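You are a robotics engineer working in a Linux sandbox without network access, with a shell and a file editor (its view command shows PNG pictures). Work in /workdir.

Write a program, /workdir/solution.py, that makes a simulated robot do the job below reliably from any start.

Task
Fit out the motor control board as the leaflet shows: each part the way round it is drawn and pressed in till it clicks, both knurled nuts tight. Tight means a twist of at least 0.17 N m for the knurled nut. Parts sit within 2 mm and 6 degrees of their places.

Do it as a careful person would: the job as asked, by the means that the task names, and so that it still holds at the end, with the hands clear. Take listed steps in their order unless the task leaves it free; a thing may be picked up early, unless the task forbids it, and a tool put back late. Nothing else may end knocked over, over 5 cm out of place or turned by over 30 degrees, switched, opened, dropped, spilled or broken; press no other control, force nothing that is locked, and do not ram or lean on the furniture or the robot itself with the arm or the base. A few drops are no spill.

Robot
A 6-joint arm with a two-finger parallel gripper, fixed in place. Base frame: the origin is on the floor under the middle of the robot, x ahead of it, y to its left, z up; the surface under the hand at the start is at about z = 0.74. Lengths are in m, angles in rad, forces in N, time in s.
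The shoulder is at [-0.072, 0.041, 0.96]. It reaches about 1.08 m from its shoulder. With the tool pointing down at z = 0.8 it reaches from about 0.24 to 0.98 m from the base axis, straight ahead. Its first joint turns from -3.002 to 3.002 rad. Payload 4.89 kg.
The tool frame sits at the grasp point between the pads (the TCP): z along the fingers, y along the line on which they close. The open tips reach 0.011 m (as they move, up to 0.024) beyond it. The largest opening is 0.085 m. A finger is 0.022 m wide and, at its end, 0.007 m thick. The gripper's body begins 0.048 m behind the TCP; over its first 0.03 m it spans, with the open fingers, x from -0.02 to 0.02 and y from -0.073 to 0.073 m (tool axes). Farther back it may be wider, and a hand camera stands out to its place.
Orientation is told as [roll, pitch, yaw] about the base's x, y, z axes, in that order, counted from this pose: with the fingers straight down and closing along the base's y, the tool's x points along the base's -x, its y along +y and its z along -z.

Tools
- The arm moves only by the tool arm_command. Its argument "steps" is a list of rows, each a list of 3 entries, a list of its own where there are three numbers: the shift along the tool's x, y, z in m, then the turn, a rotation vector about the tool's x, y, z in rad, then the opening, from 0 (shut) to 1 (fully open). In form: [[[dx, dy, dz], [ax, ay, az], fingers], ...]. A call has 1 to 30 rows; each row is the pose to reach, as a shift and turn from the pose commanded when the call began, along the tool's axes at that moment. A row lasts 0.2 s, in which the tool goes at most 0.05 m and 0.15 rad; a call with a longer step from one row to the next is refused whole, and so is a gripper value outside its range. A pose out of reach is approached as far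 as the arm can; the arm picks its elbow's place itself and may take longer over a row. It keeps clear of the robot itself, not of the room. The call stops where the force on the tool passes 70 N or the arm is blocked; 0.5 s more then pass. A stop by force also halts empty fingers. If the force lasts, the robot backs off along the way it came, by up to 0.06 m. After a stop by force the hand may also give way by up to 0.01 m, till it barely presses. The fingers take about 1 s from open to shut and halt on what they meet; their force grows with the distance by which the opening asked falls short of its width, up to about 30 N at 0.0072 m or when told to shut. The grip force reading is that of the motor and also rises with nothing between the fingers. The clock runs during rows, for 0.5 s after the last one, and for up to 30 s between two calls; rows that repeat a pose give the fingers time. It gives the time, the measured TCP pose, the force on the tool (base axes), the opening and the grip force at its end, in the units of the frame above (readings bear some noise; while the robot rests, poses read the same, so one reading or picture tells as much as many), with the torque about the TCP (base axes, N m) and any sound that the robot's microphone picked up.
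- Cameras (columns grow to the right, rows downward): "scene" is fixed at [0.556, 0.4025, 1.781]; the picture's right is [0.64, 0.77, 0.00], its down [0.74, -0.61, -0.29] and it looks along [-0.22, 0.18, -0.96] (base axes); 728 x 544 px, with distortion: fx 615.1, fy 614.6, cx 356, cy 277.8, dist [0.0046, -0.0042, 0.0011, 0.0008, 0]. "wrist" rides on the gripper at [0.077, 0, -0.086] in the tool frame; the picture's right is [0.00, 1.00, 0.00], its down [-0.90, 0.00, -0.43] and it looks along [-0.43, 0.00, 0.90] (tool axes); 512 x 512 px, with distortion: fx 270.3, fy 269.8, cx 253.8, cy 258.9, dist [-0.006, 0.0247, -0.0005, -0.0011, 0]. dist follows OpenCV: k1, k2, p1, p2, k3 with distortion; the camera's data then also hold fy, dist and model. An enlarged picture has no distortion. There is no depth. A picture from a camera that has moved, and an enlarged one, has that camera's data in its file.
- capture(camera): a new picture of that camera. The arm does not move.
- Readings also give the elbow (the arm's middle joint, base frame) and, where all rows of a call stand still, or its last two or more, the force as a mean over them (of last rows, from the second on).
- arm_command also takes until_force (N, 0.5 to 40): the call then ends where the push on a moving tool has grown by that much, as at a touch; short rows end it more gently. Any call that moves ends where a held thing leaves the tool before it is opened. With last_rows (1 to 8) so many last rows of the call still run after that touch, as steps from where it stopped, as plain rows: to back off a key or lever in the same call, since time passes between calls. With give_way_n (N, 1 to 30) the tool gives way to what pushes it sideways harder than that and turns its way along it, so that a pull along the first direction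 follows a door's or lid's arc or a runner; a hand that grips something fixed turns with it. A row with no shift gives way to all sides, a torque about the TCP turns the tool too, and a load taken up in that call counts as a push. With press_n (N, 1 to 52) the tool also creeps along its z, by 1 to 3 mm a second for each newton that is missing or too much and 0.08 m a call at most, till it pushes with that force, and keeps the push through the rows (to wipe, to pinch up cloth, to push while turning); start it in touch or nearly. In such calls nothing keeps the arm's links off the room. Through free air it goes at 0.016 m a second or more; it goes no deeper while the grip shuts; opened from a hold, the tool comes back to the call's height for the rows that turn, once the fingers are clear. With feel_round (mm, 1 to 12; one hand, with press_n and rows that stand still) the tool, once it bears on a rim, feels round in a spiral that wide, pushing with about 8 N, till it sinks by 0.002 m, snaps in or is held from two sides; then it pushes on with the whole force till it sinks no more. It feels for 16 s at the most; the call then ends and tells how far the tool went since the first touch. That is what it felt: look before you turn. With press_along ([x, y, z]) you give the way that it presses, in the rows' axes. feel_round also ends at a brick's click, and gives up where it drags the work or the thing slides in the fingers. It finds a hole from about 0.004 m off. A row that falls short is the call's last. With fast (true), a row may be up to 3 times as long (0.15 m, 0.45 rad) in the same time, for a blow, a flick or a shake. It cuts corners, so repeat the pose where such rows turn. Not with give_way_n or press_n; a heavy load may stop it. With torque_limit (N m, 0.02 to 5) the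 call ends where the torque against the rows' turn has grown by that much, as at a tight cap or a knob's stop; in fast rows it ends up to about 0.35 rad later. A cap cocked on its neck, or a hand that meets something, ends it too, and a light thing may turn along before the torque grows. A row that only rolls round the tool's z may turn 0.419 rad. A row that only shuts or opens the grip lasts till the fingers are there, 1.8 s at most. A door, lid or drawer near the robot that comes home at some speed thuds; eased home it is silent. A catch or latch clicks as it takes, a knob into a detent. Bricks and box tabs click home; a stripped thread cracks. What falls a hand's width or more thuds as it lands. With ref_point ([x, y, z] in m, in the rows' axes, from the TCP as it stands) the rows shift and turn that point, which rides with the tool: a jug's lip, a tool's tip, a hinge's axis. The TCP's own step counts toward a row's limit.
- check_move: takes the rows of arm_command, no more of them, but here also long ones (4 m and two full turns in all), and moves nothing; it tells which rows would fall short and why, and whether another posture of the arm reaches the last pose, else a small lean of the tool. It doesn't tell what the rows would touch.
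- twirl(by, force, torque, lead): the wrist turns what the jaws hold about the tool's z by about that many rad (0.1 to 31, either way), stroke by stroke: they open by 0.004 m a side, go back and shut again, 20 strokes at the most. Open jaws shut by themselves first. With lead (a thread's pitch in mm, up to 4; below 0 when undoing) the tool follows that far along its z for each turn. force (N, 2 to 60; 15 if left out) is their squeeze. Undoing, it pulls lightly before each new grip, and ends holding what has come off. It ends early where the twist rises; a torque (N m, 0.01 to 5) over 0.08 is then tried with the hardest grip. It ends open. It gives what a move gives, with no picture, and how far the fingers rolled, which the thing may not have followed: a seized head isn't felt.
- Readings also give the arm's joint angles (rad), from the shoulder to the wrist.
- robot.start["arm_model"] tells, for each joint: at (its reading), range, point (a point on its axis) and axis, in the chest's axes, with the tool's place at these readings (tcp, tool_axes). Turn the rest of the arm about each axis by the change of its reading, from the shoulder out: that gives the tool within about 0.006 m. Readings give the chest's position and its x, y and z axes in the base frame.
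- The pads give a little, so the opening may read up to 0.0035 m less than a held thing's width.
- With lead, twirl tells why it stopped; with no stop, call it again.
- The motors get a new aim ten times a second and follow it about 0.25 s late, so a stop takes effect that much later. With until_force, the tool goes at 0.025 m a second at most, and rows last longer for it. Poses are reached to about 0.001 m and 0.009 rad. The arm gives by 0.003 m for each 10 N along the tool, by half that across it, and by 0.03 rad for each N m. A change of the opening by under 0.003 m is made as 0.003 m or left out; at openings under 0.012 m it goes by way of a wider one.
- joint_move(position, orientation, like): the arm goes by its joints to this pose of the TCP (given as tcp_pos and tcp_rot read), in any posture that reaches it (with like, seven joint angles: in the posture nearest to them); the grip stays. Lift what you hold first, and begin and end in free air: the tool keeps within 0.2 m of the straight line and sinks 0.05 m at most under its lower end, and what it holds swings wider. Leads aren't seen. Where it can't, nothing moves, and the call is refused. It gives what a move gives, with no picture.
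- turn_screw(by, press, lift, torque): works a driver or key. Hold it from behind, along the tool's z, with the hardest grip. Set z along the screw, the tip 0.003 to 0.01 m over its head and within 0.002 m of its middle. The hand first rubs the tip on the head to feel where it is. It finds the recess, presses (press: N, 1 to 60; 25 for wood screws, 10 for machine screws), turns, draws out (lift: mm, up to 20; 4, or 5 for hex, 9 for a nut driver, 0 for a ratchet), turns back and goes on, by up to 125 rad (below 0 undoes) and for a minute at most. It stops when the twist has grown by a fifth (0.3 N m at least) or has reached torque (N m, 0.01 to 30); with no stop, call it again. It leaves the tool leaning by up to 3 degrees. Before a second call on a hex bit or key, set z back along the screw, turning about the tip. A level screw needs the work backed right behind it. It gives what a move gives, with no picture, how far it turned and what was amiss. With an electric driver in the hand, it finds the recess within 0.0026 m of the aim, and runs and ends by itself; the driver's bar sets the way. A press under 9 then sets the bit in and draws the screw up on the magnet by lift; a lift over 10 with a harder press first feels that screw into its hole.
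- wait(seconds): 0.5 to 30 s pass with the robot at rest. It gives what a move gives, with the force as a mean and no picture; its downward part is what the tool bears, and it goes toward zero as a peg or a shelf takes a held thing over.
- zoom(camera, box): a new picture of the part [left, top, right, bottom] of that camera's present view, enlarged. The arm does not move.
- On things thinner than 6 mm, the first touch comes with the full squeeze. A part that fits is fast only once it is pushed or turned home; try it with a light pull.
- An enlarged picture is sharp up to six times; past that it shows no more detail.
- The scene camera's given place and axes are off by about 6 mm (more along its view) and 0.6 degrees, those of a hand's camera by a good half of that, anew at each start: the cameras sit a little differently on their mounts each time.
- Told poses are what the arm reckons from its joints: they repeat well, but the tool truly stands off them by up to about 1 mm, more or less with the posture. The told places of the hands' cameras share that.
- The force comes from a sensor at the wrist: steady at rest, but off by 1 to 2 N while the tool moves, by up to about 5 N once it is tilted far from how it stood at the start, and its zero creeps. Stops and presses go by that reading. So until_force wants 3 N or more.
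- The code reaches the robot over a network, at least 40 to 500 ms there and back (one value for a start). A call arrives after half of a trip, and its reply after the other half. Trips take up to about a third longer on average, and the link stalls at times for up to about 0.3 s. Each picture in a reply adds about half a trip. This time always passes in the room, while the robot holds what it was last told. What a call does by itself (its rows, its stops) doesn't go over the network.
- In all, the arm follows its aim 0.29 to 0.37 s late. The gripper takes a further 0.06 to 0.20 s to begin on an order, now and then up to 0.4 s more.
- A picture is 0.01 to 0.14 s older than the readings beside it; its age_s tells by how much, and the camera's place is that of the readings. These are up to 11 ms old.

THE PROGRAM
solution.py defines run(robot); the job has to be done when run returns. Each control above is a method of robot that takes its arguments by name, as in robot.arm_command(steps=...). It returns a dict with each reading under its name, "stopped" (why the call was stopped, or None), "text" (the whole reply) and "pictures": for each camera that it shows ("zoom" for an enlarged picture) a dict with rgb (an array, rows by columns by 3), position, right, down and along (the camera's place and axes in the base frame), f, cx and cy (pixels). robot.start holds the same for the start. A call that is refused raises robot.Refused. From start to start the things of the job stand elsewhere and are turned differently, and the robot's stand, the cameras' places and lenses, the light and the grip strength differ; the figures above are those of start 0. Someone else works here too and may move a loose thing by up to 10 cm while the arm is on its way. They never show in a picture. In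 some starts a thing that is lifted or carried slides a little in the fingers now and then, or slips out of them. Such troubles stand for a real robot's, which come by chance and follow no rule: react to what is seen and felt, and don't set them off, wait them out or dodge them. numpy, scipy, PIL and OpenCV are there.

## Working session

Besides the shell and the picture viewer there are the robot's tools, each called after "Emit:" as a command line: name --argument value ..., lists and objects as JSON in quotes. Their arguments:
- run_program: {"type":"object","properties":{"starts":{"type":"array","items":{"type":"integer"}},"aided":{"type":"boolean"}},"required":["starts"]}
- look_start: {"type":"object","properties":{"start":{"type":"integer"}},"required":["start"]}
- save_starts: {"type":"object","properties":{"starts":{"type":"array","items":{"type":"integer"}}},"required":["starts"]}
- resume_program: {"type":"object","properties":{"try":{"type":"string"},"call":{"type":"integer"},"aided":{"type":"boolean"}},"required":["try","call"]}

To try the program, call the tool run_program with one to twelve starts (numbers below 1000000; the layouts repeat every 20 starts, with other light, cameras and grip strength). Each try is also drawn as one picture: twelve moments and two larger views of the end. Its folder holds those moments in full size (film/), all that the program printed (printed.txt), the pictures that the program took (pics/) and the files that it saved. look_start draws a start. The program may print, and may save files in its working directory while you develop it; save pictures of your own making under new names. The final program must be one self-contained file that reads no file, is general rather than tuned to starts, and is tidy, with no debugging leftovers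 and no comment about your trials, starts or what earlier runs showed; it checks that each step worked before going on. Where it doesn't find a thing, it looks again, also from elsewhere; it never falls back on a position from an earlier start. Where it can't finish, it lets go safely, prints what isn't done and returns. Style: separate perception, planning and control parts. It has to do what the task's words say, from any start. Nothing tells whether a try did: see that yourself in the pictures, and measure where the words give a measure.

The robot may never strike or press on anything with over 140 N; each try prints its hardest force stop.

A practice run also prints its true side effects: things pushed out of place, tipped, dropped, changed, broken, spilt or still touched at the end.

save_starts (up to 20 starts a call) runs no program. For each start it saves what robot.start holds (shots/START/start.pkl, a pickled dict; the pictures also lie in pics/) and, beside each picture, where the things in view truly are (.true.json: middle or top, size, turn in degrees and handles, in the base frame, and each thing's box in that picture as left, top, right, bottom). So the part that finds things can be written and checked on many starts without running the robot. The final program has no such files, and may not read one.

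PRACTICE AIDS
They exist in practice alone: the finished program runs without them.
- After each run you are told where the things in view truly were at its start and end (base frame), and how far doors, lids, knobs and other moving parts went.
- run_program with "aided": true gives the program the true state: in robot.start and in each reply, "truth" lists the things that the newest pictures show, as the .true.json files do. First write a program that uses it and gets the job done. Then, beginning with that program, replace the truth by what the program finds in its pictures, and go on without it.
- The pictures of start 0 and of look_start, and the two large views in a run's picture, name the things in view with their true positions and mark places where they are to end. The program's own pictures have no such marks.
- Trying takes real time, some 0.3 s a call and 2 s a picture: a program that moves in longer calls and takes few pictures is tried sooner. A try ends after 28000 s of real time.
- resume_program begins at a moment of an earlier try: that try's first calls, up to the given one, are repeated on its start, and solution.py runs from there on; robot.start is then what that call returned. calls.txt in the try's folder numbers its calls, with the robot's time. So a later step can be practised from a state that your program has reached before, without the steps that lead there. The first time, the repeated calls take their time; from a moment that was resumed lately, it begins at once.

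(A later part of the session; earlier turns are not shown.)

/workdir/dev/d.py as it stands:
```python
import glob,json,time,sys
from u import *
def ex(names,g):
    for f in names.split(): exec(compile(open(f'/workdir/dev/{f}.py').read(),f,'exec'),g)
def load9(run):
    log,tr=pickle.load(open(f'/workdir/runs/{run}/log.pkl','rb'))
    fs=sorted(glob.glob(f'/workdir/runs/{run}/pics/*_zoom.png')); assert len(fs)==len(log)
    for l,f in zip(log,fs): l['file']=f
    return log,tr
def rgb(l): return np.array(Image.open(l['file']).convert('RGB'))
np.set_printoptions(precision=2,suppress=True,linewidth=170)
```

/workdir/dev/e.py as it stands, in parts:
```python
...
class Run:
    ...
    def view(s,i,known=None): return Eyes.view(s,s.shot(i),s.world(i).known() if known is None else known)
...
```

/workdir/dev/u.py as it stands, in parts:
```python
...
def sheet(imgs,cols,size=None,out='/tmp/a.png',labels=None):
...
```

```bash
cd /workdir/dev; cat p5_space.py | sed -n 1,280p
```

```text
# ======================================================================================
# Planning: the arm's reach, what is in its way, and how to take and turn a part.
# ======================================================================================

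SHOULDER_POINT = np.array([0.06, 0.0, 0.96])
UPPER_ARM, FOREARM, SIDE_OFFSET, WRIST_OFFSET, HAND_LENGTH = 0.425, 0.392, 0.134, 0.1, 0.242
JOINT_LOW = np.array([-2.9, -1.6, -0.2, -1.1, 0.3, -3.0])
JOINT_HIGH = np.array([2.9, 1.9, 2.8, 4.7, 2.85, 3.0])
FULL_GAP = 0.0852


def arm_posture(tools):
    """For each tool pose: the joint angles, boxes round wrist and forearm, and how far the arm is from its limits."""
    x, y, z = tools[:, :3, :3].transpose(2, 0, 1)
    wrist = tools[:, :3, 3] - HAND_LENGTH * z
    w = wrist - SHOULDER_POINT
    radius = np.maximum(np.hypot(w[:, 0], w[:, 1]), 0.15)
    pan = np.arctan2(w[:, 1], w[:, 0]) - np.arcsin(SIDE_OFFSET / radius)
    out = np.c_[np.cos(pan), np.sin(pan), 0 * pan]
    side = np.cross(EZ, out)
    pitch = np.arctan2(-np.sum(z * out, 1), -z[:, 2])
    link = out * np.cos(pitch)[:, None] - EZ * np.sin(pitch)[:, None]
    u = np.sqrt(radius ** 2 - SIDE_OFFSET ** 2) - WRIST_OFFSET * np.cos(pitch)
    v = w[:, 2] + WRIST_OFFSET * np.sin(pitch)
    bend = np.arccos(np.clip((u * u + v * v - UPPER_ARM ** 2 - FOREARM ** 2) / (2 * UPPER_ARM * FOREARM), -1, 1))
    lift = np.arctan2(u, v) - np.arctan2(FOREARM * np.sin(bend), UPPER_ARM + FOREARM * np.cos(bend))
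    joints = np.c_[pan, lift, bend, lift + bend - pitch, np.arccos(np.clip(np.sum(z * side, 1), -1, 1)),
                   np.arctan2(np.sum(link * y, 1), -np.sum(link * x, 1))]

    fore = out * np.sin(lift + bend)[:, None] + EZ * np.cos(lift + bend)[:, None]
    knuckle = wrist - WRIST_OFFSET * link
    boxes = Boxes(np.stack([wrist - 0.05 * link, knuckle - 0.09 * side, knuckle - 0.127 * side - 0.2 * fore], 1),
                  np.stack([np.stack([a, b, np.cross(a, b)], -1) for a, b in ((link, z), (side, link), (fore, side))], 1),
                  np.array([[0.115, 0.052, 0.052], [0.105, 0.052, 0.052], [0.2, 0.055, 0.055]]))
    camera = tools[:, None, :3, 3] + 0.08 * x[:, None] - 0.102 * z[:, None]
    limits = [boxes.distance(camera)[:, 1:].min(1) - 0.02, radius - 0.25, UPPER_ARM + FOREARM - 4 * MM - np.hypot(u, v),
              0.1 * np.minimum(joints - JOINT_LOW, JOINT_HIGH - joints).min(1)]
    return joints, boxes, np.min(limits, 0)


class Boxes:
    """Oriented boxes: centres (..., n, 3), axes (..., n, 3, 3) and half sizes (n, 3)."""

    def __init__(self, centre, axes, half):
        self.centre, self.axes, self.half = centre, axes, half

    @staticmethod
    def of(bounds, grow=0.0):
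        bounds = np.asarray(bounds, float).reshape(-1, 2, 3)
        return Boxes(bounds.mean(1), np.tile(np.eye(3), (len(bounds), 1, 1)), np.ptp(bounds, axis=1) / 2 + grow)

    def __add__(self, other):
        return Boxes(np.concatenate([self.centre, other.centre], -2), np.concatenate([self.axes, other.axes], -3),
                     np.concatenate([self.half, other.half]))

    def __getitem__(self, which):
        return Boxes(self.centre[..., which, :], self.axes[..., which, :, :], self.half[which])

    def at(self, T):
        R = T[..., None, :3, :3]
        return Boxes((R @ self.centre[..., None])[..., 0] + T[..., None, :3, 3], R @ self.axes, self.half)

    def extent(self):
        return (np.abs(self.axes) @ self.half[..., None])[..., 0]

    def lowest(self):
        return (self.centre - self.extent())[..., 2].min(-1)

    def distance(self, point):
        local = ((point - self.centre)[..., None, :] @ self.axes)[..., 0, :]
        return np.linalg.norm(np.maximum(np.abs(local) - self.half, 0), axis=-1)

    def cut(self, start, ends):
        """Whether the line from start to each of the ends passes through a box."""
        origin = ((start - self.centre)[:, None] @ self.axes)[:, 0]
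        step = np.einsum("ki,nij->knj", ends - start, self.axes) + 1e-12
        a, b = (-self.half - origin) / step, (self.half - origin) / step
        return np.any(np.minimum(a, b).max(-1).clip(0) < np.maximum(a, b).min(-1).clip(None, 1), -1)

    def clearance(self, fixed, most):
        """For each of k placings of these boxes the gap to the fixed boxes, up to the most of interest."""
        gap = np.full(len(self.centre), float(most))
        reach = self.extent() + most
        low, high = (self.centre - reach).min((0, 1)), (self.centre + reach).max((0, 1))
        extent = fixed.extent()
        near = np.all((fixed.centre + extent > low) & (fixed.centre - extent < high), 1)
        fixed, extent = fixed[near], extent[near]
        close = True
        for axis in range(3):
            apart = np.abs(self.centre[..., axis, None] - fixed.centre[:, axis])
            close = close & (apart < reach[..., axis, None] + extent[:, axis])
        k, i, j = np.nonzero(close)
        A = self.axes[k, i].transpose(0, 2, 1)
        R, t = A @ fixed.axes[j], A @ (fixed.centre[j] - self.centre[k, i])[..., None]
        S, a, b = np.abs(R), self.half[i][:, :, None], fixed.half[j][:, None, :]
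        p, q = [1, 2, 0], [2, 0, 1]
        crossed = (np.abs(t[:, q] * R[:, p] - t[:, p] * R[:, q]) - a[:, p] * S[:, q] - a[:, q] * S[:, p]
                   - b[..., p] * S[..., q] - b[..., q] * S[..., p] - 1e-6) / np.sqrt(np.maximum(1 - R * R, 1e-6))
        faces = np.maximum(np.abs(t[..., 0]) - a[..., 0] - (S * b).sum(2), np.abs((t * R).sum(1)) - b[:, 0] - (S * a).sum(1))
        np.minimum.at(gap, k, np.maximum(faces.max(1), np.where(S < 0.9999, crossed, -1).max((1, 2))))
        return gap


def finger_boxes(gap, narrowest=None):
    """The pads and their backs over a stroke from gap to narrowest, in the tool's frame."""
    inner = gap if narrowest is None else narrowest
    g, tip = gap / MM / 2, finger_tip(np.clip(0.0114, inner, gap)) / MM
    boxes = Boxes.of([])
    for s in (-1, 1):
        boxes += Boxes.of(np.array([[-11, s * inner / MM / 2, tip - 39], [11, s * (g + 8), tip],
                                    [-7.5, s * g, tip - 40], [7.5, s * (g + 14), tip - 6]]) * MM)
        boxes += Boxes(np.array([[0, s * (g + 16.2), tip - 28]]) * MM, rot(EX * s * 0.378)[None],
                       np.array([[7.5, 6, 21]]) * MM)
    return boxes


def palm_boxes(gap):
    """The links, the gripper's body and the camera, with some room to spare."""
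    g, tip = gap / MM / 2, finger_tip(gap) / MM
    wide = max(g + 32, 63)
    return Boxes.of(np.array([
        [-15, -g - 32, tip - 61], [15, g + 32, tip - 37], [-22, -wide, -102], [22, wide, tip - 58],
        [-41, -45, -190], [41, 45, -94], [-46, -46, -295], [46, 46, -150], [-41, -45, -100], [41, 45, -80],
        [-59, -21, -125], [-30, 21, -80], [30, -17, -124], [101, 17, -80]]) * MM)


def hand_boxes(gap, narrowest=None):
    return finger_boxes(gap, narrowest) + palm_boxes(gap)


def leaflet_boxes():
    """The tent with the stand behind it, and the wall beyond."""
    slope = rot(EX * -np.arctan2(138, 265))
    face = Boxes.of(np.array([[-210, 0, -120], [210, 150, 300]]) * MM).at(pose(slope))
    return face + Boxes.of(np.array([[-210, 138, 0], [210, 290, 265], [-1500, 400, 0], [1500, 500, 1000]]) * MM)


class Space:
    """What the arm has to keep clear of."""

    def __init__(self, world, without=(), headroom=0.0):
        self.floor = world.table + headroom
        self.boxes = sum((thing.boxes() for thing in world.things() if thing not in without), world.clutter)

    def room(self, tools, hand, most=10 * MM, strain=3):
        """The gap round hand and arm at each tool pose; negative where they collide or cannot reach.

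        Being near the arm's limits counts as a gap of strain times the distance from them.
        """
        tools = np.reshape(tools, (-1, 4, 4))
        _, arm, slack = arm_posture(tools)
        gap = np.minimum(strain * (slack + 2 * MM) - 6 * MM, most)
        reached = np.flatnonzero(gap > -0.01)
        for part in np.array_split(reached, len(reached) // 100 + 1) if len(reached) else ():
            boxes = hand.at(tools[part]) + Boxes(arm.centre[part], arm.axes[part], arm.half)
            gap[part] = np.min([gap[part], boxes.lowest() - self.floor, boxes.clearance(self.boxes, most)], 0)
        return gap


def swing_and_spin(T):
    """A tool's orientation as a lean (rotation vector) after a spin about the vertical."""
    swing = turn_onto(-EZ, T[:3, 2])
    return rotvec(swing), yaw_of(swing.T @ T[:3, :3] @ DOWN)


def line(A, B, step=0.04, turn=0.12):
    """Poses on the straight way from A to B, without A."""
    spin = rotvec(B[:3, :3] @ A[:3, :3].T)
    n = int(np.ceil(max(distance_between(A, B) / step, np.linalg.norm(spin) / turn, 0.5)))
    return [pose(rot(spin * s) @ A[:3, :3], A[:3, 3] + s * (B - A)[:3, 3]) for s in np.arange(1, n + 1) / n]


def leg(A, B):
    """Poses from A to B that spin the hand the way round that its last joint allows."""
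    (lean_a, spin_a), (lean_b, spin_b) = swing_and_spin(A), swing_and_spin(B)
    joints = arm_posture(np.array([A, B]))[0]
    wanted = np.diff(joints[:, 0] - joints[:, 5])[0]
    spin = wanted + (spin_b - spin_a - wanted + np.pi) % (2 * np.pi) - np.pi
    turn = abs(spin) + np.linalg.norm(lean_b - lean_a)
    n = 3 * int(np.ceil(max(distance_between(A, B) / 0.045, turn / 0.14, 0.5)))
    return [pose(rot(lean_a + s * (lean_b - lean_a)) @ rot(EZ * (spin_a + s * spin)) @ DOWN,
                 A[:3, 3] + s * (B - A)[:3, 3]) for s in np.arange(1, n + 1) / n]


def detours(A, B, floor):
    """Lists of poses to pass on the way from A to B, the simplest first."""
    def raised(T, height, inward=0.0, upright=False):
        p = T[:3, 3] - inward * unit((T[:3, 3] - SHOULDER_POINT) * [1, 1, 0])
        R = rot(EZ * swing_and_spin(T)[1]) @ DOWN if upright else T[:3, :3]
        return pose(R, [p[0], p[1], max(p[2], floor + height)])

    yield []
    for inward, height in itertools.product((0, 0.06, 0.15), (0.08, 0.12, 0.17, 0.25)):
        a, b = raised(A, height, inward), raised(B, height, inward)
        yield from ([a], [b], [a, b], [raised(A, 0.1), a, b, raised(B, 0.1)])
    for inward, height in itertools.product((0.1, 0.2, 0.3), (0.14, 0.25)):
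        a, b = raised(A, height, inward, True), raised(B, height, inward, True)
        middle = raised(shifted(A, (B - A)[:3, 3] / 2), height, inward, True)
        yield from ([middle], [a, b], [raised(A, 0.1), a, b, raised(B, 0.1)],
                    [raised(A, height, inward), a, middle, b, raised(B, height, inward)])
    random = np.random.default_rng(0)
    for _ in range(150):
        a, b = (shifted(raised(T, 0.12, 0.08), random.uniform(-1, 1, 3) * [0.12, 0.12, 0.05]) for T in (A, B))
        yield [raised(A, random.uniform(0.05, 0.1)), a, raised(a, 0.15, 0.1, True),
               raised(b, 0.15, 0.1, True), b, raised(B, random.uniform(0.05, 0.1))]


def plan_way(space, A, B, hand, margin=12 * MM):
    """A list of poses, one for each row, that leads from A to B without touching anything.

    Near the two ends it need not keep more room than they have.
    """
    def room(poses):
        return space.room(poses, hand, margin, 30)

    ends = room([A, B]) - 1 * MM
    for vias in detours(A, B, space.floor):
        stops = [A] + vias + [B]
        if np.any(room(stops) < min(ends.min(), 0)):
            continue
        legs = [leg(a, b) for a, b in zip(stops, stops[1:]) if not np.allclose(a, b)] or [[B] * 3]
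        poses = np.concatenate(legs)
        away = [np.linalg.norm((poses - T)[:, :3, 3] * [1, 1, 0.15], axis=1)
                + 0.1 * np.linalg.norm((poses - T)[:, :3, :3], axis=(1, 2)) for T in (A, B)]
        needed = np.minimum(ends[0] + 0.1 * away[0], ends[1] + 0.1 * away[1]).clip(None, margin - 1 * MM)
        jumps = np.abs(np.diff(arm_posture(poses)[0], axis=0)) > 0.5
        if not jumps.any() and all(np.all(room(poses[k::4]) >= needed[k::4]) for k in range(min(4, len(poses)))):
            return [T for poses in legs for T in poses[2::3] + poses[-1:]]
    return None


def plan_look(space, mount, tool, point, distance, taken, leans, frame, hand):
    """A tool pose from which the hand camera sees a point, from another side than the views taken.

    leans are the wanted angles of the sight from the vertical; frame is how far the point may lie from the
    middle of the part of the picture that the fingers leave free.
    """
    sights = np.array([rot(EZ * a) @ rot(EY * lean * DEG) @ -EZ
                       for lean in {*leans, 5, 20, 47} for a in np.arange(0, 360, 90 if lean < 10 else 20) * DEG])
    turns = np.array([rot(EZ * a) @ rot(EY * -pitch * DEG) @ DOWN
                      for a in swing_and_spin(tool)[1] + np.arange(0, 360, 20) * DEG for pitch in (-35, -18, 0, 15, 30, 45)])
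    lean = np.arccos(-sights[:, 2])
    cost = 2 * np.abs(lean[:, None] - np.array(leans) * DEG).min(1)
    for eye in taken:
        cost += 3 * np.maximum(55 * DEG - np.arccos(np.clip(sights @ unit(point - eye), -1, 1)), 0)
    cost += 3 * space.boxes.cut(point + 4 * MM * EZ, point - distance * sights)
    seen = np.einsum("si,tij->stj", sights, turns @ mount[:3, :3])
    x, y = seen[..., 0] / seen[..., 2], seen[..., 1] / seen[..., 2]
    y = y + 0.3
    s, t = np.nonzero((seen[..., 2] > 0) & (np.abs(x) < np.where(y < 0.3, frame, 0.1)) & (np.abs(y) < np.minimum(frame, 0.36)))
    turned = np.arccos(np.clip((np.sum(turns * tool[:3, :3], (1, 2)) - 1) / 2, -1, 1))
    cost = cost[s] + 0.25 * turned[t] + 0.3 * np.hypot(x, y)[s, t]
    for farther in (1, 1.2, 1.5):
        tools = np.tile(np.eye(4), (len(s), 1, 1))
        tools[:, :3, :3] = turns[t]
        tools[:, :3, 3] = point - farther * distance * sights[s] - turns[t] @ mount[:3, 3]
        order = np.argsort(cost + np.linalg.norm(tools[:, :3, 3] - tool[:3, 3], axis=1))
        for part in np.array_split(order, len(order) // 60 + 1):
            free = space.room(tools[part], hand, 20 * MM) > 18 * MM
            if free.any():
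                return tools[part[free.argmax()]]
    return None


@cache
def hand_shape(gap):
    """The fingers and the front of the gripper, as what they hide from the hand camera."""
    boxes, solids = finger_boxes(gap)[[1, 2, 4, 5]] + palm_boxes(gap)[[1, 4]], []
    g, tip = gap / MM / 2, finger_tip(gap) / MM
    boxes += Boxes.of([np.array([[-14, s * (g - 4), tip - 63], [14, s * (g + 32), tip - 37]]) * MM for s in (-1, 1)])
    for centre, axes, half in zip(boxes.centre / MM, boxes.axes, boxes.half / MM):
        faces = block(0, 0, *(2 * half[:2]), -half[2], half[2], BLACK).faces
        solids.append(Solid([(q @ axes.T + centre, m, bevel) for q, m, bevel in faces]))
    return Shape(solids)
```

```bash
cd /workdir/dev; cat p6_grasp.py; cat e.py nv.py
```

```text
STAND_OFF, LIFT, HOVER = 55 * MM, 40 * MM, 55 * MM
STEEPEST = 62 * DEG
AS_IT_LIES, TIPPED = 3, 4


@dataclass
class Goal:
    """Where a part may be put: into a fixture, or on the table with a direction of its own pointing down.

    turns_left counts the set-downs that are still needed after this one; it is -1 for the part's place.
    """
    turns_left: int
    fixture: Thing = None
    T: np.ndarray = None
    down: tuple = None


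@dataclass
class Move:
    """How to take a part and where to put it. hold is the tool's pose in the part's frame."""
    hold: np.ndarray
    width: float
    opening: float
    back: np.ndarray
    goal: Goal
    cost: float


def lean_of(tools):
    return np.arccos(np.clip(-tools[..., 2, 2], -1, 1))


def crowding(gap):
    """The cost of having so little room."""
    return 0.25 * np.maximum(4 - gap / MM, 0) + 0.05 * np.maximum(8 - gap / MM, 0) + np.where(gap < 0.5 * MM, np.inf, 0)


def opened(width, spare):
    """An opening that is wider than a part by some spare, and that the jaws go to directly."""
    return max(width + spare, 12.5 * MM)


def holds_on(shape, grip, T):
    """Tool poses in the part's frame that put the pads on a grip from above, their costs, and the grip's width."""
    low, high = np.array(grip.low) * MM, np.array(grip.high) * MM
    middle, size = (low + high) / 2, high - low
    closing, u, v = np.roll(np.eye(3), -grip.axis, 0)
    spin = pose(rot(EZ * grip.spin))
    up, floor = (T @ spin)[2, :3], np.min(shape.corners @ T[2, :3]) + 0.7 * MM
    rise = unit(up - closing * (up @ closing))
    width, face = size @ closing, (size @ u) * (size @ v) / MM ** 2
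    share = (np.arange(7) - 3) / 7
    patch = middle + (share[:, None, None] * size * u + share[:, None] * size * v).reshape(-1, 3)
    step = 1 * MM if min(size @ u, size @ v) < 6 * MM else 2 * MM
    deep, aside = (g.ravel() for g in np.meshgrid(np.arange(-8 * MM, 15 * MM, step), np.arange(-14 * MM, 15 * MM, 2 * step)))
    holds, costs = [np.zeros((0, 4, 4))], [np.zeros(0)]
    for angle, y in itertools.product(np.arange(0, 360, 5) * DEG, (closing, -closing)):
        z = u * np.cos(angle) + v * np.sin(angle)
        x = np.cross(y, z)
        if up @ z > -np.cos(STEEPEST):
            continue
        tips = middle + np.outer(deep, z) + np.outer(aside, x)
        under = floor - (tips @ up - 11 * MM * abs(x @ up))
        tips += np.outer(under * (under > 0) * (under < step), rise)
        inside = np.minimum((tips @ z)[:, None] - patch @ z, 11 * MM - np.abs((tips @ x)[:, None] - patch @ x))
        covered = np.clip(inside / (1.5 * MM), 0, 1).mean(1)
        good = covered * face > min(grip.least, 0.3 * face)
        holds.append(np.tile(pose(np.c_[x, y, z]), (good.sum(), 1, 1)))
        holds[-1][:, :3, 3] = tips[good] - finger_tip(width) * z
        costs.append((grip.cost + 20 / (8 + covered * face) + 0.6 * (1 - covered) + 0.02 * np.abs(aside) / MM)[good])
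    holds, costs = np.concatenate(holds), np.concatenate(costs)
    if len(holds):
        bounds = shape.boxes[:, :, grip.axis]
        proud = (bounds[:, 0] < low[grip.axis] - 0.4 * MM) | (bounds[:, 1] > high[grip.axis] + 0.4 * MM)
        fingers = finger_boxes(width + 8 * MM, width)[[0, 1, 3, 4]].at(holds)
        free = palm_boxes(width)[:1].at(holds).clearance(Boxes.of(shape.boxes), 1 * MM) > 0
        free &= fingers.clearance(Boxes.of(shape.boxes[proud]), 2 * MM) > (1.4 if grip.least > 3 else 0.7) * MM
        holds, costs = holds[free], costs[free]
    return spin @ holds, costs, width


@cache
def skin(shape):
    """Points spread evenly over a shape's faces."""
    spacing = max(0.9 * MM, shape.radius / 45)
    points = []
    for a, b, c, d in shape.quads:
        s, t = (np.linspace(0, 1, 2 + int(np.linalg.norm(side) / spacing)) for side in (b - a, d - a))
        near, far = a + np.outer(s, b - a), d + np.outer(s, c - d)
        points.append((near + t[:, None, None] * (far - near)).reshape(-1, 3))
    points = np.concatenate(points)
    return points[np.unique(np.round(points / spacing), axis=0, return_index=True)[1]]


def pinches(shape, T):
    """Batches of (holds, costs, width) that squeeze a part level from any side, by whatever stands out there."""
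    points, middle = apply(T, skin(shape)), apply(T, shape.middle)
    for yaw in np.arange(0, 180, 10) * DEG:
        across, y = rot(EZ * yaw).T[:2]
        along, wide = (points - middle) @ across, points @ y
        offsets, heights = (g.ravel() for g in np.meshgrid(np.linspace(along.min(), along.max(), 11)[1:-1],
                                                           np.array([0.6, 2.5, 5, 9]) * MM))
        batches = {}
        for lean in np.arange(-55, 56, 11) * DEG:
            z = across * np.sin(lean) - EZ * np.cos(lean)
            x = np.cross(y, z)
            tips = middle + np.outer(offsets, across) + x * 11 * MM * np.sign(x[2]) * min(abs(lean) / 0.4, 1)
            tips[:, 2] = points[:, 2].min() + heights + 11 * MM * abs(x[2])
            inside = np.minimum((tips @ z)[:, None] - points @ z, 11 * MM - np.abs((tips @ x)[:, None] - points @ x))
            for tip, depth in zip(tips, inside):
                between = np.flatnonzero(depth > 0)
                if len(between) < 20:
                    continue
                low, high = wide[between].min(), wide[between].max()
                sides = [between[np.abs(wide[between] - face) < 0.4 * MM] for face in (low, high)]
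                a, b = (points[side].mean(0) for side in sides)
                skew = np.linalg.norm(np.cross(b - a, y)) / (high - low + 1e-6)
                bite = min(depth[between[np.abs(wide[between] - face) < 3 * MM]].max() for face in (low, high))
                if skew < 0.6 and bite > 1 * MM and 3 * MM < high - low < 60 * MM:
                    width = np.ceil((high - low) / MM) * MM
                    p = tip + y * ((low + high) / 2 - tip @ y) - finger_tip(width) * z
                    cost = 4 * skew + 3 * MM / bite + 30 * np.linalg.norm(((a + b) / 2 - middle) @ across)
                    batches.setdefault(width, []).extend((pose(np.c_[s * x, s * y, z], p), cost) for s in (-1, 1))
        for width, rows in batches.items():
            holds = inv(T) @ np.array([tool for tool, _ in rows])
            free = hand_boxes(width + 10 * MM, width + 1 * MM).at(holds).clearance(Boxes.of(shape.boxes), 1 * MM) > -0.1 * MM
            if free.any():
                yield holds[free], np.array([cost for _, cost in rows])[free] + 4, width


def rest_pose(shape, down, spot, yaw):
    R = rot(EZ * yaw) @ turn_onto(unit(down), -EZ)
    middle = R @ shape.middle
    return pose(R, spot - [middle[0], middle[1], (shape.corners @ R.T)[:, 2].min()])


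def awkwardness(tools):
    """The cost of leaning the hand."""
    lean = lean_of(tools)
    return 0.7 * lean ** 2 + 3 * np.maximum(lean - 50 * DEG, 0) + np.where(lean > STEEPEST + 0.01, np.inf, 0)


class MovePlanner:
    """Finds the next move that brings one part nearer to its place on the board."""

    def __init__(self, world, thing, place, shunned=()):
        self.kind, self.spots, self.start, self.shunned = thing.kind, world.spots, thing.T, shunned
        self.space = Space(world, [thing])
        self.prospects = {}
        kind = self.kind
        self.rests = [Goal(left, down=down) for down, left in kind.rests]
        seats = [Goal(-1, world.board, world.board.T @ place @ twin) for twin in kind.twins]
        for mat, holder in HOLDERS.get(kind, ()):
            if mat in world.fixtures and distance_between(world.fixtures[mat].T @ holder, thing.T) > 4 * MM:
                seats += [Goal(0, world.fixtures[mat], world.fixtures[mat].T @ holder @ twin) for twin in HALF_TURN]
        others = sum((other.boxes() for other in world.loose if other is not thing), Boxes.of([]))
        self.goals = self.rests + [goal for goal in seats if Boxes.of(kind.shape.boxes).at(goal.T[None]).clearance(others, 2 * MM) > MM]

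    def plan(self):
        """The best move by one of the part's own grips, or None. Holds like the shunned ones are avoided."""
        return self._best(self.start, self.goals, self._grips(self.start), True)

    def relocate(self):
        """A move by any hold that takes the part to a free spot, as it lies or tipped so that it falls over."""
        down = -self.start[2, :3]
        sides = [unit(np.cross(down, axis)) for axis in np.eye(3)[np.argsort(np.abs(down))[:2]]]
        goals = [Goal(AS_IT_LIES, down=down)] + [Goal(TIPPED, down=rot(s * side * 50 * DEG) @ down) for side in sides for s in (-1, 1)]
        return self._best(self.start, goals, [*self._grips(self.start), *pinches(self.kind.shape, self.start)], True)

    def _grips(self, T):
        return [holds_on(self.kind.shape, grip, T) for grip in self.kind.grips]

    def put_away(self, hold, width):
        """A goal on the table at which the part can be let go as it is held now, or None."""
        hand, down = hand_boxes(opened(width, 8 * MM), width), hold[:3, 2]
        for goal in sorted(self.rests, key=lambda goal: self._end_costs(goal, hold[None], hand)[0]):
            if np.isfinite(self._end_costs(goal, hold[None], hand)[0]):
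                for _, T in self._free_poses(goal, hold, width):
                    return Goal(goal.turns_left, T=T)
        for drop in np.array([0, 4, 10, 20]) * MM:
            for _, T in self._free_poses(Goal(TIPPED, down=down), hold, width, drop):
                return Goal(TIPPED, T=T)
        return None

    def _end_costs(self, goal, holds, hand):
        if goal.fixture:
            tools = goal.T @ holds
            lean, camera_low = lean_of(tools), np.maximum(-tools[:, 2, 0], 0)
            costs = np.where(lean <= self.kind.lean, 1.5 * lean + 2 * camera_low, np.inf)
        else:
            tools = rest_pose(self.kind.shape, goal.down, np.zeros(3), 0) @ holds
            costs = awkwardness(tools) + crowding(hand.at(tools).lowest() - 0.5 * MM)
        return costs + 6 * (1 + goal.turns_left)

    def _options(self, T, goals, grips):
        """Batches of (costs, holds, width, opening, goal), with the costs that are known without looking round."""
        for holds, costs, width in grips:
            hand = hand_boxes(opened(width, 5 * MM), width)
            keep = hand.at(T @ holds).lowest() > self.space.floor + 0.5 * MM
            holds, costs = holds[keep], costs[keep]
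            costs = costs + awkwardness(T @ holds) + 1.5 * np.abs((T @ holds)[:, 2, 1])
            for other in self.shunned:
                costs += 1.5 * (np.sum((T @ holds)[:, :3, :3] * other[:3, :3], (1, 2)) > 2.9)
            for goal in goals:
                total = costs + self._end_costs(goal, holds, hand)
                order = np.argsort(total)[:np.isfinite(total).sum()]
                for part in np.array_split(order, len(order) // 120 + 1) if len(order) else ():
                    for spare, tight in ((10 * MM, 0), (6 * MM, 0.5), (3.5 * MM, 1.2)):
                        yield total[part] + tight, holds[part], width, opened(width, spare), goal

    def _best(self, T, goals, grips, look_ahead):
        best = None
        for costs, holds, width, opening, goal in sorted(self._options(T, goals, grips), key=lambda row: row[0][0]):
            limit = np.inf if best is None else best.cost - (0.15 if look_ahead else 2)
            if costs[0] > limit:
                break
            checks = [(T, hand_boxes(opening, width), True)]
            if goal.fixture:
                release = hand_boxes(opened(width, 5 * MM), width)
                checks += [(shifted(goal.T, up * EZ), release, up == 0) for up in (0, 10 * MM, 25 * MM, HOVER)]
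            for where, boxes, counts in checks:
                alive = costs < limit
                if alive.any():
                    extra = crowding(self.space.room(where @ holds[alive], boxes, 8 * MM))
                    costs[alive] += extra if counts else np.where(np.isinf(extra), np.inf, 0)
            for i in np.argsort(costs)[:3]:
                back = self._way_in(T @ holds[i], width, opening) if costs[i] < limit else None
                end = back is not None and (self._settle(goal, holds[i], width) if look_ahead else goal)
                if end:
                    best = Move(holds[i], width, opening, back, end, costs[i])
                    break
        return best

    def _way_in(self, tool, width, opening):
        """The direction from which the hand can come to a pose; None if it cannot, or cannot lift from there."""
        outward = unit((tool[:3, 3] - SHOULDER_POINT) * [1, 1, 0])
        ways = [EZ, unit(EZ - tool[:3, 2]), -tool[:3, 2], unit(EZ - 0.6 * outward)]
        steps = np.array([3, 7, 13, 22, LIFT / MM, STAND_OFF / MM]) * MM
        hand = hand_boxes(opening)
        room = [np.min(self.space.room([shifted(tool, way * s) for s in steps], hand) - 0.1 * steps) for way in ways]
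        way = int(np.argmax(np.minimum(room, 2 * MM) - 0.2 * MM * np.arange(len(ways))))
        lifted = self.space.room([shifted(tool, EZ * s) for s in steps[:-1]], hand_boxes(width))
        return ways[way] if room[way] >= 0 and lifted.min() >= 0 else None

    def _settle(self, goal, hold, width):
        """The goal with a pose from which the part's next move takes it further, or None."""
        if goal.turns_left < 0:
            return goal
        poses = [(None, goal.T)] if goal.fixture else itertools.islice(self._free_poses(goal, hold, width), 8)
        for key, T in poses:
            key = id(goal), key
            if key not in self.prospects:
                nearer = [other for other in self.goals if other.turns_left < goal.turns_left]
                self.prospects[key] = goal.turns_left == TIPPED or self._best(T, nearer, self._grips(T), False)
            if self.prospects[key]:
                return Goal(goal.turns_left, goal.fixture, T)
        return None

    def _free_poses(self, goal, hold, width, drop=0.0):
        """Numbered poses at free spots in which the part can be let go."""
        shape, hand = self.kind.shape, hand_boxes(opened(width, 8 * MM), width)
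        for n, spot in enumerate(self.spots):
            rests = np.array([rest_pose(shape, goal.down, spot + drop * EZ, yaw * DEG) for yaw in range(0, 360, 30)])
            tools = rests @ hold
            free = self.space.room(tools, hand) > 0.5 * MM
            free &= self.space.room([shifted(tool, LIFT * EZ) for tool in tools], hand, 25 * MM) > 20 * MM
            free &= Boxes.of(shape.boxes).at(rests).clearance(self.space.boxes, 40 * MM) > 30 * MM
            outward = unit((spot - SHOULDER_POINT) * [1, 1, 0])
            for k in sorted(np.flatnonzero(free), key=lambda k: -abs(tools[k, :3, 1] @ outward))[:4]:
                yield (n, k), rests[k]
import os,sys; os.chdir('/workdir/dev'); sys.path.insert(0,'/workdir/dev')
from d import *
ex(open('/workdir/dev/base.txt').read()+' dbg t_dev',globals())
np.set_printoptions(precision=2,suppress=True,linewidth=170)
class Run:
    def __init__(s,name):
        s.dir=glob.glob(f'/workdir/runs/{name}*')[0] if not os.path.exists(f'/workdir/runs/{name}') else f'/workdir/runs/{name}'; s.st=pickle.load(open(s.dir+'/state.pkl','rb')); s.files=sorted(glob.glob(s.dir+'/pics/*_zoom.png'),key=lambda f:int(os.path.basename(f).split('_')[0])); s.n=len(s.st['shots']); s.files=s.files[len(s.files)-s.n:]
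        s.mount,s.gains=s.st['mount'],s.st['gains']
    def shot(s,i): d=s.st['shots'][i]; return Shot(np.array(Image.open(s.files[i]).convert('RGB')),d['tool'],d['lens'],d['gap'])
    def world(s,i=None): w=World(); load_world(w,s.st['world'] if i is None else s.st['shots'][i]['world']); return w
    def view(s,i,known=None): return Eyes.view(s,s.shot(i),s.world(i).known() if known is None else known)
    def point(s,i): return s.st['shots'][i]['point']
import sys,re,glob
# compact notes viewer: nv.py run [from_line] 
d=glob.glob(f'/workdir/runs/{sys.argv[1]}')[0]; out=[]; pr=[]
pat=sys.argv[2] if len(sys.argv)>2 else None
for l in open(d+'/notes.txt'):
    l=l.rstrip(); m=re.match(r'\[p(\d+) c(\d+) t(\d+)\] +(.*)',l)
    if not m: continue
    t=re.sub(r'fit\(s(\S+) c(\S+) e(\S+) sh\S+ \[[^\]]*\] tilt (\d+)\)',r'(c\2 e\3 t\4)',m[4]); t=re.sub(r'\[ +','[',re.sub(r' +',' ',t))
    if t.startswith('press'):
        q=re.match(r'press (\S+) \[(\S+) (\S+) (\S+) ?\](.*)',t); pr.append('%.1f@%.0f%s'%(float(q[1]),float(q[4]),q[5].strip())); continue
    if pr: out.append('press '+' '.join(pr)); pr=[]
    out.append(('\np%s c%s '%(m[1],m[2]) if t.startswith(('====','TROUBLE')) else 'p%s '%m[1] if t.startswith(('watch','gauge','sight')) else '')+t)
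if pr: out.append('press '+' '.join(pr))
txt=' | '.join(out)
for l in txt.split('\n'):
    if not pat or re.search(pat,l): print(l)
```

```bash
cd /workdir/dev; python3 nv.py 016_start9 | cut -c1-220 | head -120
```

```text
p0 c0 ==== 10 yellow fuse lean 57 -30 left -1 True 18.90 22.40 7.35 | p1 sight (c2.80 e0.97 t87) [0.1 0.9 0.2] 0.46 | p2 sight (c2.74 e0.96 t85) [-0.2 0.1 -0.2] 1.59 | graze False [0. 0. -2.] | gripped 18.70 18.90 [0.7 -
p6 c33 ==== 11 blue fuse lean 57 -30 left -1 True 18.90 28.90 7.27 | p7 sight (c2.70 e0.99 t86) [0.1 1. 0. ] 1.23 | p8 sight (c2.69 e0.97 t85) [0. -0.3 -0.2] 0.89 | graze False [0. 0. -2.] | gripped 18.70 18.90 [0.7 -1.5
p10 c44 TROUBLE the part sits too far askew in the jaws | down True -0.72 [0.6 0.2 0.2] | inspect [527.2 222.2 748.1] 3 blue fuse (c2.60 e0.95 t87) | 
p13 c60 ==== 11 blue fuse lean 57 -30 left -1 True 18.90 28.90 7.04 | p14 sight (c2.75 e0.95 t85) [-0.5 1. 0. ] 2.32 | p15 sight (c2.72 e0.87 t75) [-0. -0.1 -0.1] 9.73 | 
p15 c67 TROUBLE the part has shifted | inspect [523. 229.5 742.6] 3 blue fuse (c2.63 e0.95 t87) | 
p18 c74 ==== 11 blue fuse lean 57 -30 left -1 True 18.90 28.90 8.55 | p19 sight (c2.74 e0.97 t85) [-0.7 0.5 -0. ] 2.74 | p20 sight (c2.74 e0.87 t75) [0.2 -0. -0. ] 9.75 | 
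p20 c81 TROUBLE the part has shifted | inspect [523.1 229.4 742.6] 3 blue fuse (c2.59 e0.95 t87) | 
p23 c88 ==== 11 blue fuse lean 57 -30 left -1 True 18.90 28.90 10.04 | p24 sight (c2.76 e0.95 t85) [-0.4 0.9 0. ] 2.61 | p25 sight (c2.65 e0.98 t84) [-0. -0.1 -0.2] 0.28 | graze False [0. 0. -2.] | gripped 18.70 18.90 [-
p27 c100 TROUBLE the part sits too far askew in the jaws | down True -0.33 [0.2 0.4 0.8] | inspect [527.2 222.2 748. ] 3 blue fuse (c2.63 e0.95 t87) | 
p30 c116 ==== 11 blue fuse lean 57 -30 left -1 True 18.90 28.90 7.07 | p31 sight (c2.75 e0.83 t74) [0.5 -0.2 -0.2] 13.24 | 
p31 c121 TROUBLE the part has shifted | inspect [529.5 220.1 742.6] 3 blue fuse (c2.62 e0.95 t87) | 
p34 c128 ==== 11 blue fuse lean 57 -30 left -1 True 18.90 28.90 8.57 | p35 sight (c2.76 e0.82 t74) [0.6 -0.2 -0.3] 13.20 | 
p35 c133 TROUBLE the part has shifted | 
p35 c134 ==== 12 red fuse lean 44 44 left 3 False 16.00 26.00 32.82 | p36 sight (c2.73 e0.95 t85) [-0.5 0.4 -0.5] 2.12 | p37 sight (c2.82 e0.99 t88) [-0. -0.1 0.8] 3.54 | gripped 0.00 16.00 [-0.4 -0.5 2.3] | 
p37 c144 TROUBLE the jaws did not close on the part | inspect [968. 347. 742.3] 3 red fuse (c2.61 e0.97 t87) | 
p40 c152 ==== 12 red fuse lean 44 44 left 3 False 22.00 32.00 32.45 | p41 sight (c2.72 e0.99 t85) [0.1 0.3 -0.4] 2.12 | p42 sight (c2.65 e0.82 t71) [-0.2 0.5 -1.4] 14.85 | 
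p42 c158 TROUBLE the part has shifted | inspect [981. 347.2 741.1] 3 red fuse (c2.61 e0.96 t87) | 
p45 c166 ==== 12 red fuse lean -33 -33 left 3 False 20.00 30.00 32.66 | p46 sight (c2.53 e0.98 t87) [-0.3 0.2 -0.2] 0.74 | p47 sight (c2.55 e0.98 t87) [0.2 0.7 -0.5] 0.17 | gripped 0.00 20.00 [-0.2 -0.8 -0.1] | 
p47 c175 TROUBLE the jaws did not close on the part | inspect [980.9 347.3 741.4] 3 red fuse (c2.66 e0.95 t87) | 
p50 c182 ==== 12 red fuse lean 22 22 left 3 False 23.00 33.00 31.75 | p51 sight (c2.75 e0.98 t86) [-0.5 0.1 -0.2] 1.20 | p52 sight (c2.70 e0.99 t82) [0. -0.3 -0.7] 4.48 | gripped 0.00 23.00 [-0.2 -0.5 0.1] | 
p52 c190 TROUBLE the jaws did not close on the part | inspect [979.8 328.1 741.5] 3 red fuse (c2.59 e0.97 t87) | 
p55 c199 ==== 12 red fuse lean -22 -22 left 3 False 20.00 30.00 31.77 | p56 sight (c2.60 e1.00 t87) [-0.4 -0.2 0.1] 0.62 | p57 sight (c2.56 e0.97 t86) [-0. 0. -0.2] 0.35 | gripped 0.00 20.00 [-0.2 -0.8 2.2] | 
p57 c207 TROUBLE the jaws did not close on the part | inspect [979.7 328.2 741.9] 3 red fuse (c2.64 e0.97 t87) | 
p60 c214 ==== 12 red fuse lean -42 45 left 0 True 18.90 28.90 10.68 | p61 sight (c2.60 e1.00 t87) [0.1 0.6 0.3] 0.31 | p62 sight (c2.51 e0.99 t86) [-0. 0.1 -0.2] 0.69 | graze False [0. 0. -2.] | gripped 18.70 18.90 [0.8 
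p68 c241 TROUBLE the red fuse is not home
```

```bash
cd /workdir/dev; python3 nv.py 016_start9 | sed -n '2p;10p' ; python3 nv.py 016_start9 | tail -3; cat t_dev.py | head -40
```

```text
p0 c0 ==== 10 yellow fuse lean 57 -30 left -1 True 18.90 22.40 7.35 | p1 sight (c2.80 e0.97 t87) [0.1 0.9 0.2] 0.46 | p2 sight (c2.74 e0.96 t85) [-0.2 0.1 -0.2] 1.59 | graze False [0. 0. -2.] | gripped 18.70 18.90 [0.7 -1.5 3.5] | steady (c2.70 e0.99 t84) | p3 watch [-0.7 0. 0. ] [-1. -1. 0.1] | steady (c1.94 e0.79 t1) slid (c1.93 e0.82 t1) | p4 watch [0.2 -0.1 -0.2] [-0.3 0.8 -0.2] | fixture (c2.66 e0.92 t0) [0.2 0.3 0.1] | steady (c2.32 e0.99 t1) | p5 watch [0.1 0.1 -0.1] [-0.1 0.9 -0.1] | fixture (c2.76 e0.93 t0) [0. -0.2 0.1] | press 5.8@0 5.9@2 5.4@5 5.3@6 4.7@9 4.6@10 3.6@11 3.1@13 3.0@14 -0.3@11snap | fixture (c2.55 e0.85 t0) [0. 0.3 -0.1] | p6 gauge (c2.86 e1.00 t2) [-0. -0.1 -0.1] 2.23 | 
p27 c100 TROUBLE the part sits too far askew in the jaws | down True -0.33 [0.2 0.4 0.8] | inspect [527.2 222.2 748. ] 3 blue fuse (c2.63 e0.95 t87) | 
p57 c207 TROUBLE the jaws did not close on the part | inspect [979.7 328.2 741.9] 3 red fuse (c2.64 e0.97 t87) | 
p60 c214 ==== 12 red fuse lean -42 45 left 0 True 18.90 28.90 10.68 | p61 sight (c2.60 e1.00 t87) [0.1 0.6 0.3] 0.31 | p62 sight (c2.51 e0.99 t86) [-0. 0.1 -0.2] 0.69 | graze False [0. 0. -2.] | gripped 18.70 18.90 [0.8 -1.9 2.8] | steady (c1.74 e0.93 t86) | p63 watch [1. 0. -0.9] [0.5 0.9 -0.5] | steady (c1.94 e0.97 t1) | p64 watch [-0.2 -0. 0.5] [-0.1 -0.7 -0. ] | fixture (c2.96 e0.82 t0) [0. -0. 2.4] | steady (c1.48 e0.81 t3) slid (c2.42 e0.99 t9) | p65 watch SLID [-0.4 0.2 3.6] [-1.1 9.5 -0.8] | fixture (c2.92 e0.76 t0) [-0.2 -0.4 -0. ] | steady (c2.39 e1.00 t1) | p66 watch [-0.2 -0.1 0.2] [0.2 -0.9 0.1] | fixture (c2.93 e0.86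 t0) [0.6 0. 1. ] | steady (c2.40 e1.00 t0) | p67 watch [-0.1 -0. 0.1] [0.2 -0.1 0.1] | fixture (c2.92 e0.70 t0) [-0.6 -0.8 -0.6] | press -1.9@0 | fixture (c2.62 e0.88 t0) [-0.4 1.7 -1.7] | p68 gauge (c-2.30 e0.32 t1) [-0.1 0.5 -8.2] 1.14 | 
p68 c241 TROUBLE the red fuse is not home
from u import *
def camT(pic):
    C=np.c_[pic['right'],pic['down'],pic['along']]; U,_,V=np.linalg.svd(C); return pose(U@V,pic['position'])
def mkview(pic,X=np.eye(4),gain=1): return View(pic['rgb'].astype(np.float32)*np.float32(gain),camT(pic)@X,pic['f'],pic['cx'],pic['cy'])
def overlay(shape,T,view,rad=None,size=500,g=.7,pixel=None,more=()):
    c=apply(T,shape.middle); rad=rad or shape.radius*1.2
    v=view.around(c,rad,pixel or 1e-5); k=size/max(v.size)
    im=gam(np.clip(cv2.resize(v.rgb,None,fx=k,fy=k,interpolation=cv2.INTER_CUBIC),0,255),g)
    for s,t in [(shape,T),*more]:
        e=Edges(s,t,v)
        for u in (v.project(e.points)+.5)*k-.5: cv2.circle(im,(int(round(u[0]*16)),int(round(u[1]*16))),14,(255,0,255),-1,cv2.LINE_AA,4)
    return im
def tune(build,P,free,groups,pixel,rounds=4,width=1.5,pri=3.):
    """groups: list of (pose, [views]); every view gets its own shift, every group its own pose"""
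    P=dict(P); P0=dict(P); st=[[T.copy(),np.zeros((len(V),3))] for T,V in groups]
    for it in range(rounds):
        S=Shape(build(P)); D=[(Shape(build({**P,k:P[k]+.01})).quads-S.quads)/.01 for k in free]
        m=len(free); Hs=np.eye(m)/pri**2; gs=-np.array([P[k]-P0[k] for k in free])/pri**2
        for s,(T,V) in zip(st,groups):
            f=refine(S,s[0],V,[pixel],slips=s[1],slack=.5*MM); s[0],s[1]=f.T,f.slips
            n=m+6+3*len(V); H=np.zeros((n,n)); g=np.zeros(n); H[m+6:,m+6:]=np.eye(n-m-6)/(.5*MM)**2; g[m+6:]=-s[1].ravel()/(.5*MM)**2
            H[m:m+6,m:m+6]+=np.eye(6)
            piv=apply(f.T,S.middle)
            for k,v in enumerate(V):
                e=Edges(S,shifted(f.T,f.slips[k]),v.around(piv,S.radius+9*pixel,pixel))
                if len(e.points)<5: continue
                J=np.zeros((len(e.points),n)); J[:,m:m+6]=e.slopes(piv); J[:,m+6+3*k:m+9+3*k]=J[:,m:m+3]
                fa,ed,sh=e.source
                for j,d in enumerate(D):
                    J[:,j]=np.sum(((d[fa,ed]*(1-sh[:,None])+d[fa,(ed+1)%4]*sh[:,None])@f.T[:3,:3].T)*J[:,m:m+3],1)
                o,w=e.pull(np.zeros(len(J)),width); w=w*.3
                H+=(J*w[:,None]).T@J; g+=J.T@(w*o)*(1+.8/width**2)
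            K=H[:m,m:]@np.linalg.inv(H[m:,m:]); Hs+=H[:m,:m]-K@H[m:,:m]; gs+=g[:m]-K@g[m:]
        x=np.linalg.solve(Hs,gs)
        for k,d in zip(free,x): P[k]+=d
    sd=np.sqrt(np.diag(np.linalg.inv(Hs)))
    print(' '.join(f'{k}={P[k]:.2f}'+(f'(±{s:.1f})' if s>.1 else '') for k,s in zip(free,sd)))
    return P,st
```

```bash
cd /workdir/dev; python3 nv.py 016_start9 | sed -n '3p'; cat > /tmp/v.py <<'E'
exec(open('/workdir/dev/e.py').read())
r=Run('016_start9')
ims=[]
for i in (8,9,14,30,63,64,66,67):
    ims.append(gam(cv2.resize(r.view(i).rgb.clip(0,255),(400,400),interpolation=cv2.INTER_AREA),.8))
sheet(ims,4)
E
OMP_NUM_THREADS=1 python3 /tmp/v.py; ls /workdir/runs/016_start9; tail -c 1500 /workdir/runs/016_start9/printed.txt
```

```text
p6 c33 ==== 11 blue fuse lean 57 -30 left -1 True 18.90 28.90 7.27 | p7 sight (c2.70 e0.99 t86) [0.1 1. 0. ] 1.23 | p8 sight (c2.69 e0.97 t85) [0. -0.3 -0.2] 0.89 | graze False [0. 0. -2.] | gripped 18.70 18.90 [0.7 -1.5 2.5] | steady (c2.71 e0.98 t84) | p9 watch [-0.1 0.1 0. ] [-1.2 -0.9 -0. ] | steady (c1.54 e1.00 t3) | p10 watch [-0. -0. 0.4] [0.1 3.7 -0.3] | fixture (c2.66 e0.91 t0) [-0.7 -0.7 -0. ] | 
calls.txt
film
film.png
notes.txt
pics
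printed.txt
solution.py
state.pkl
texts.txt
9 seated [10] 68 567 22
```

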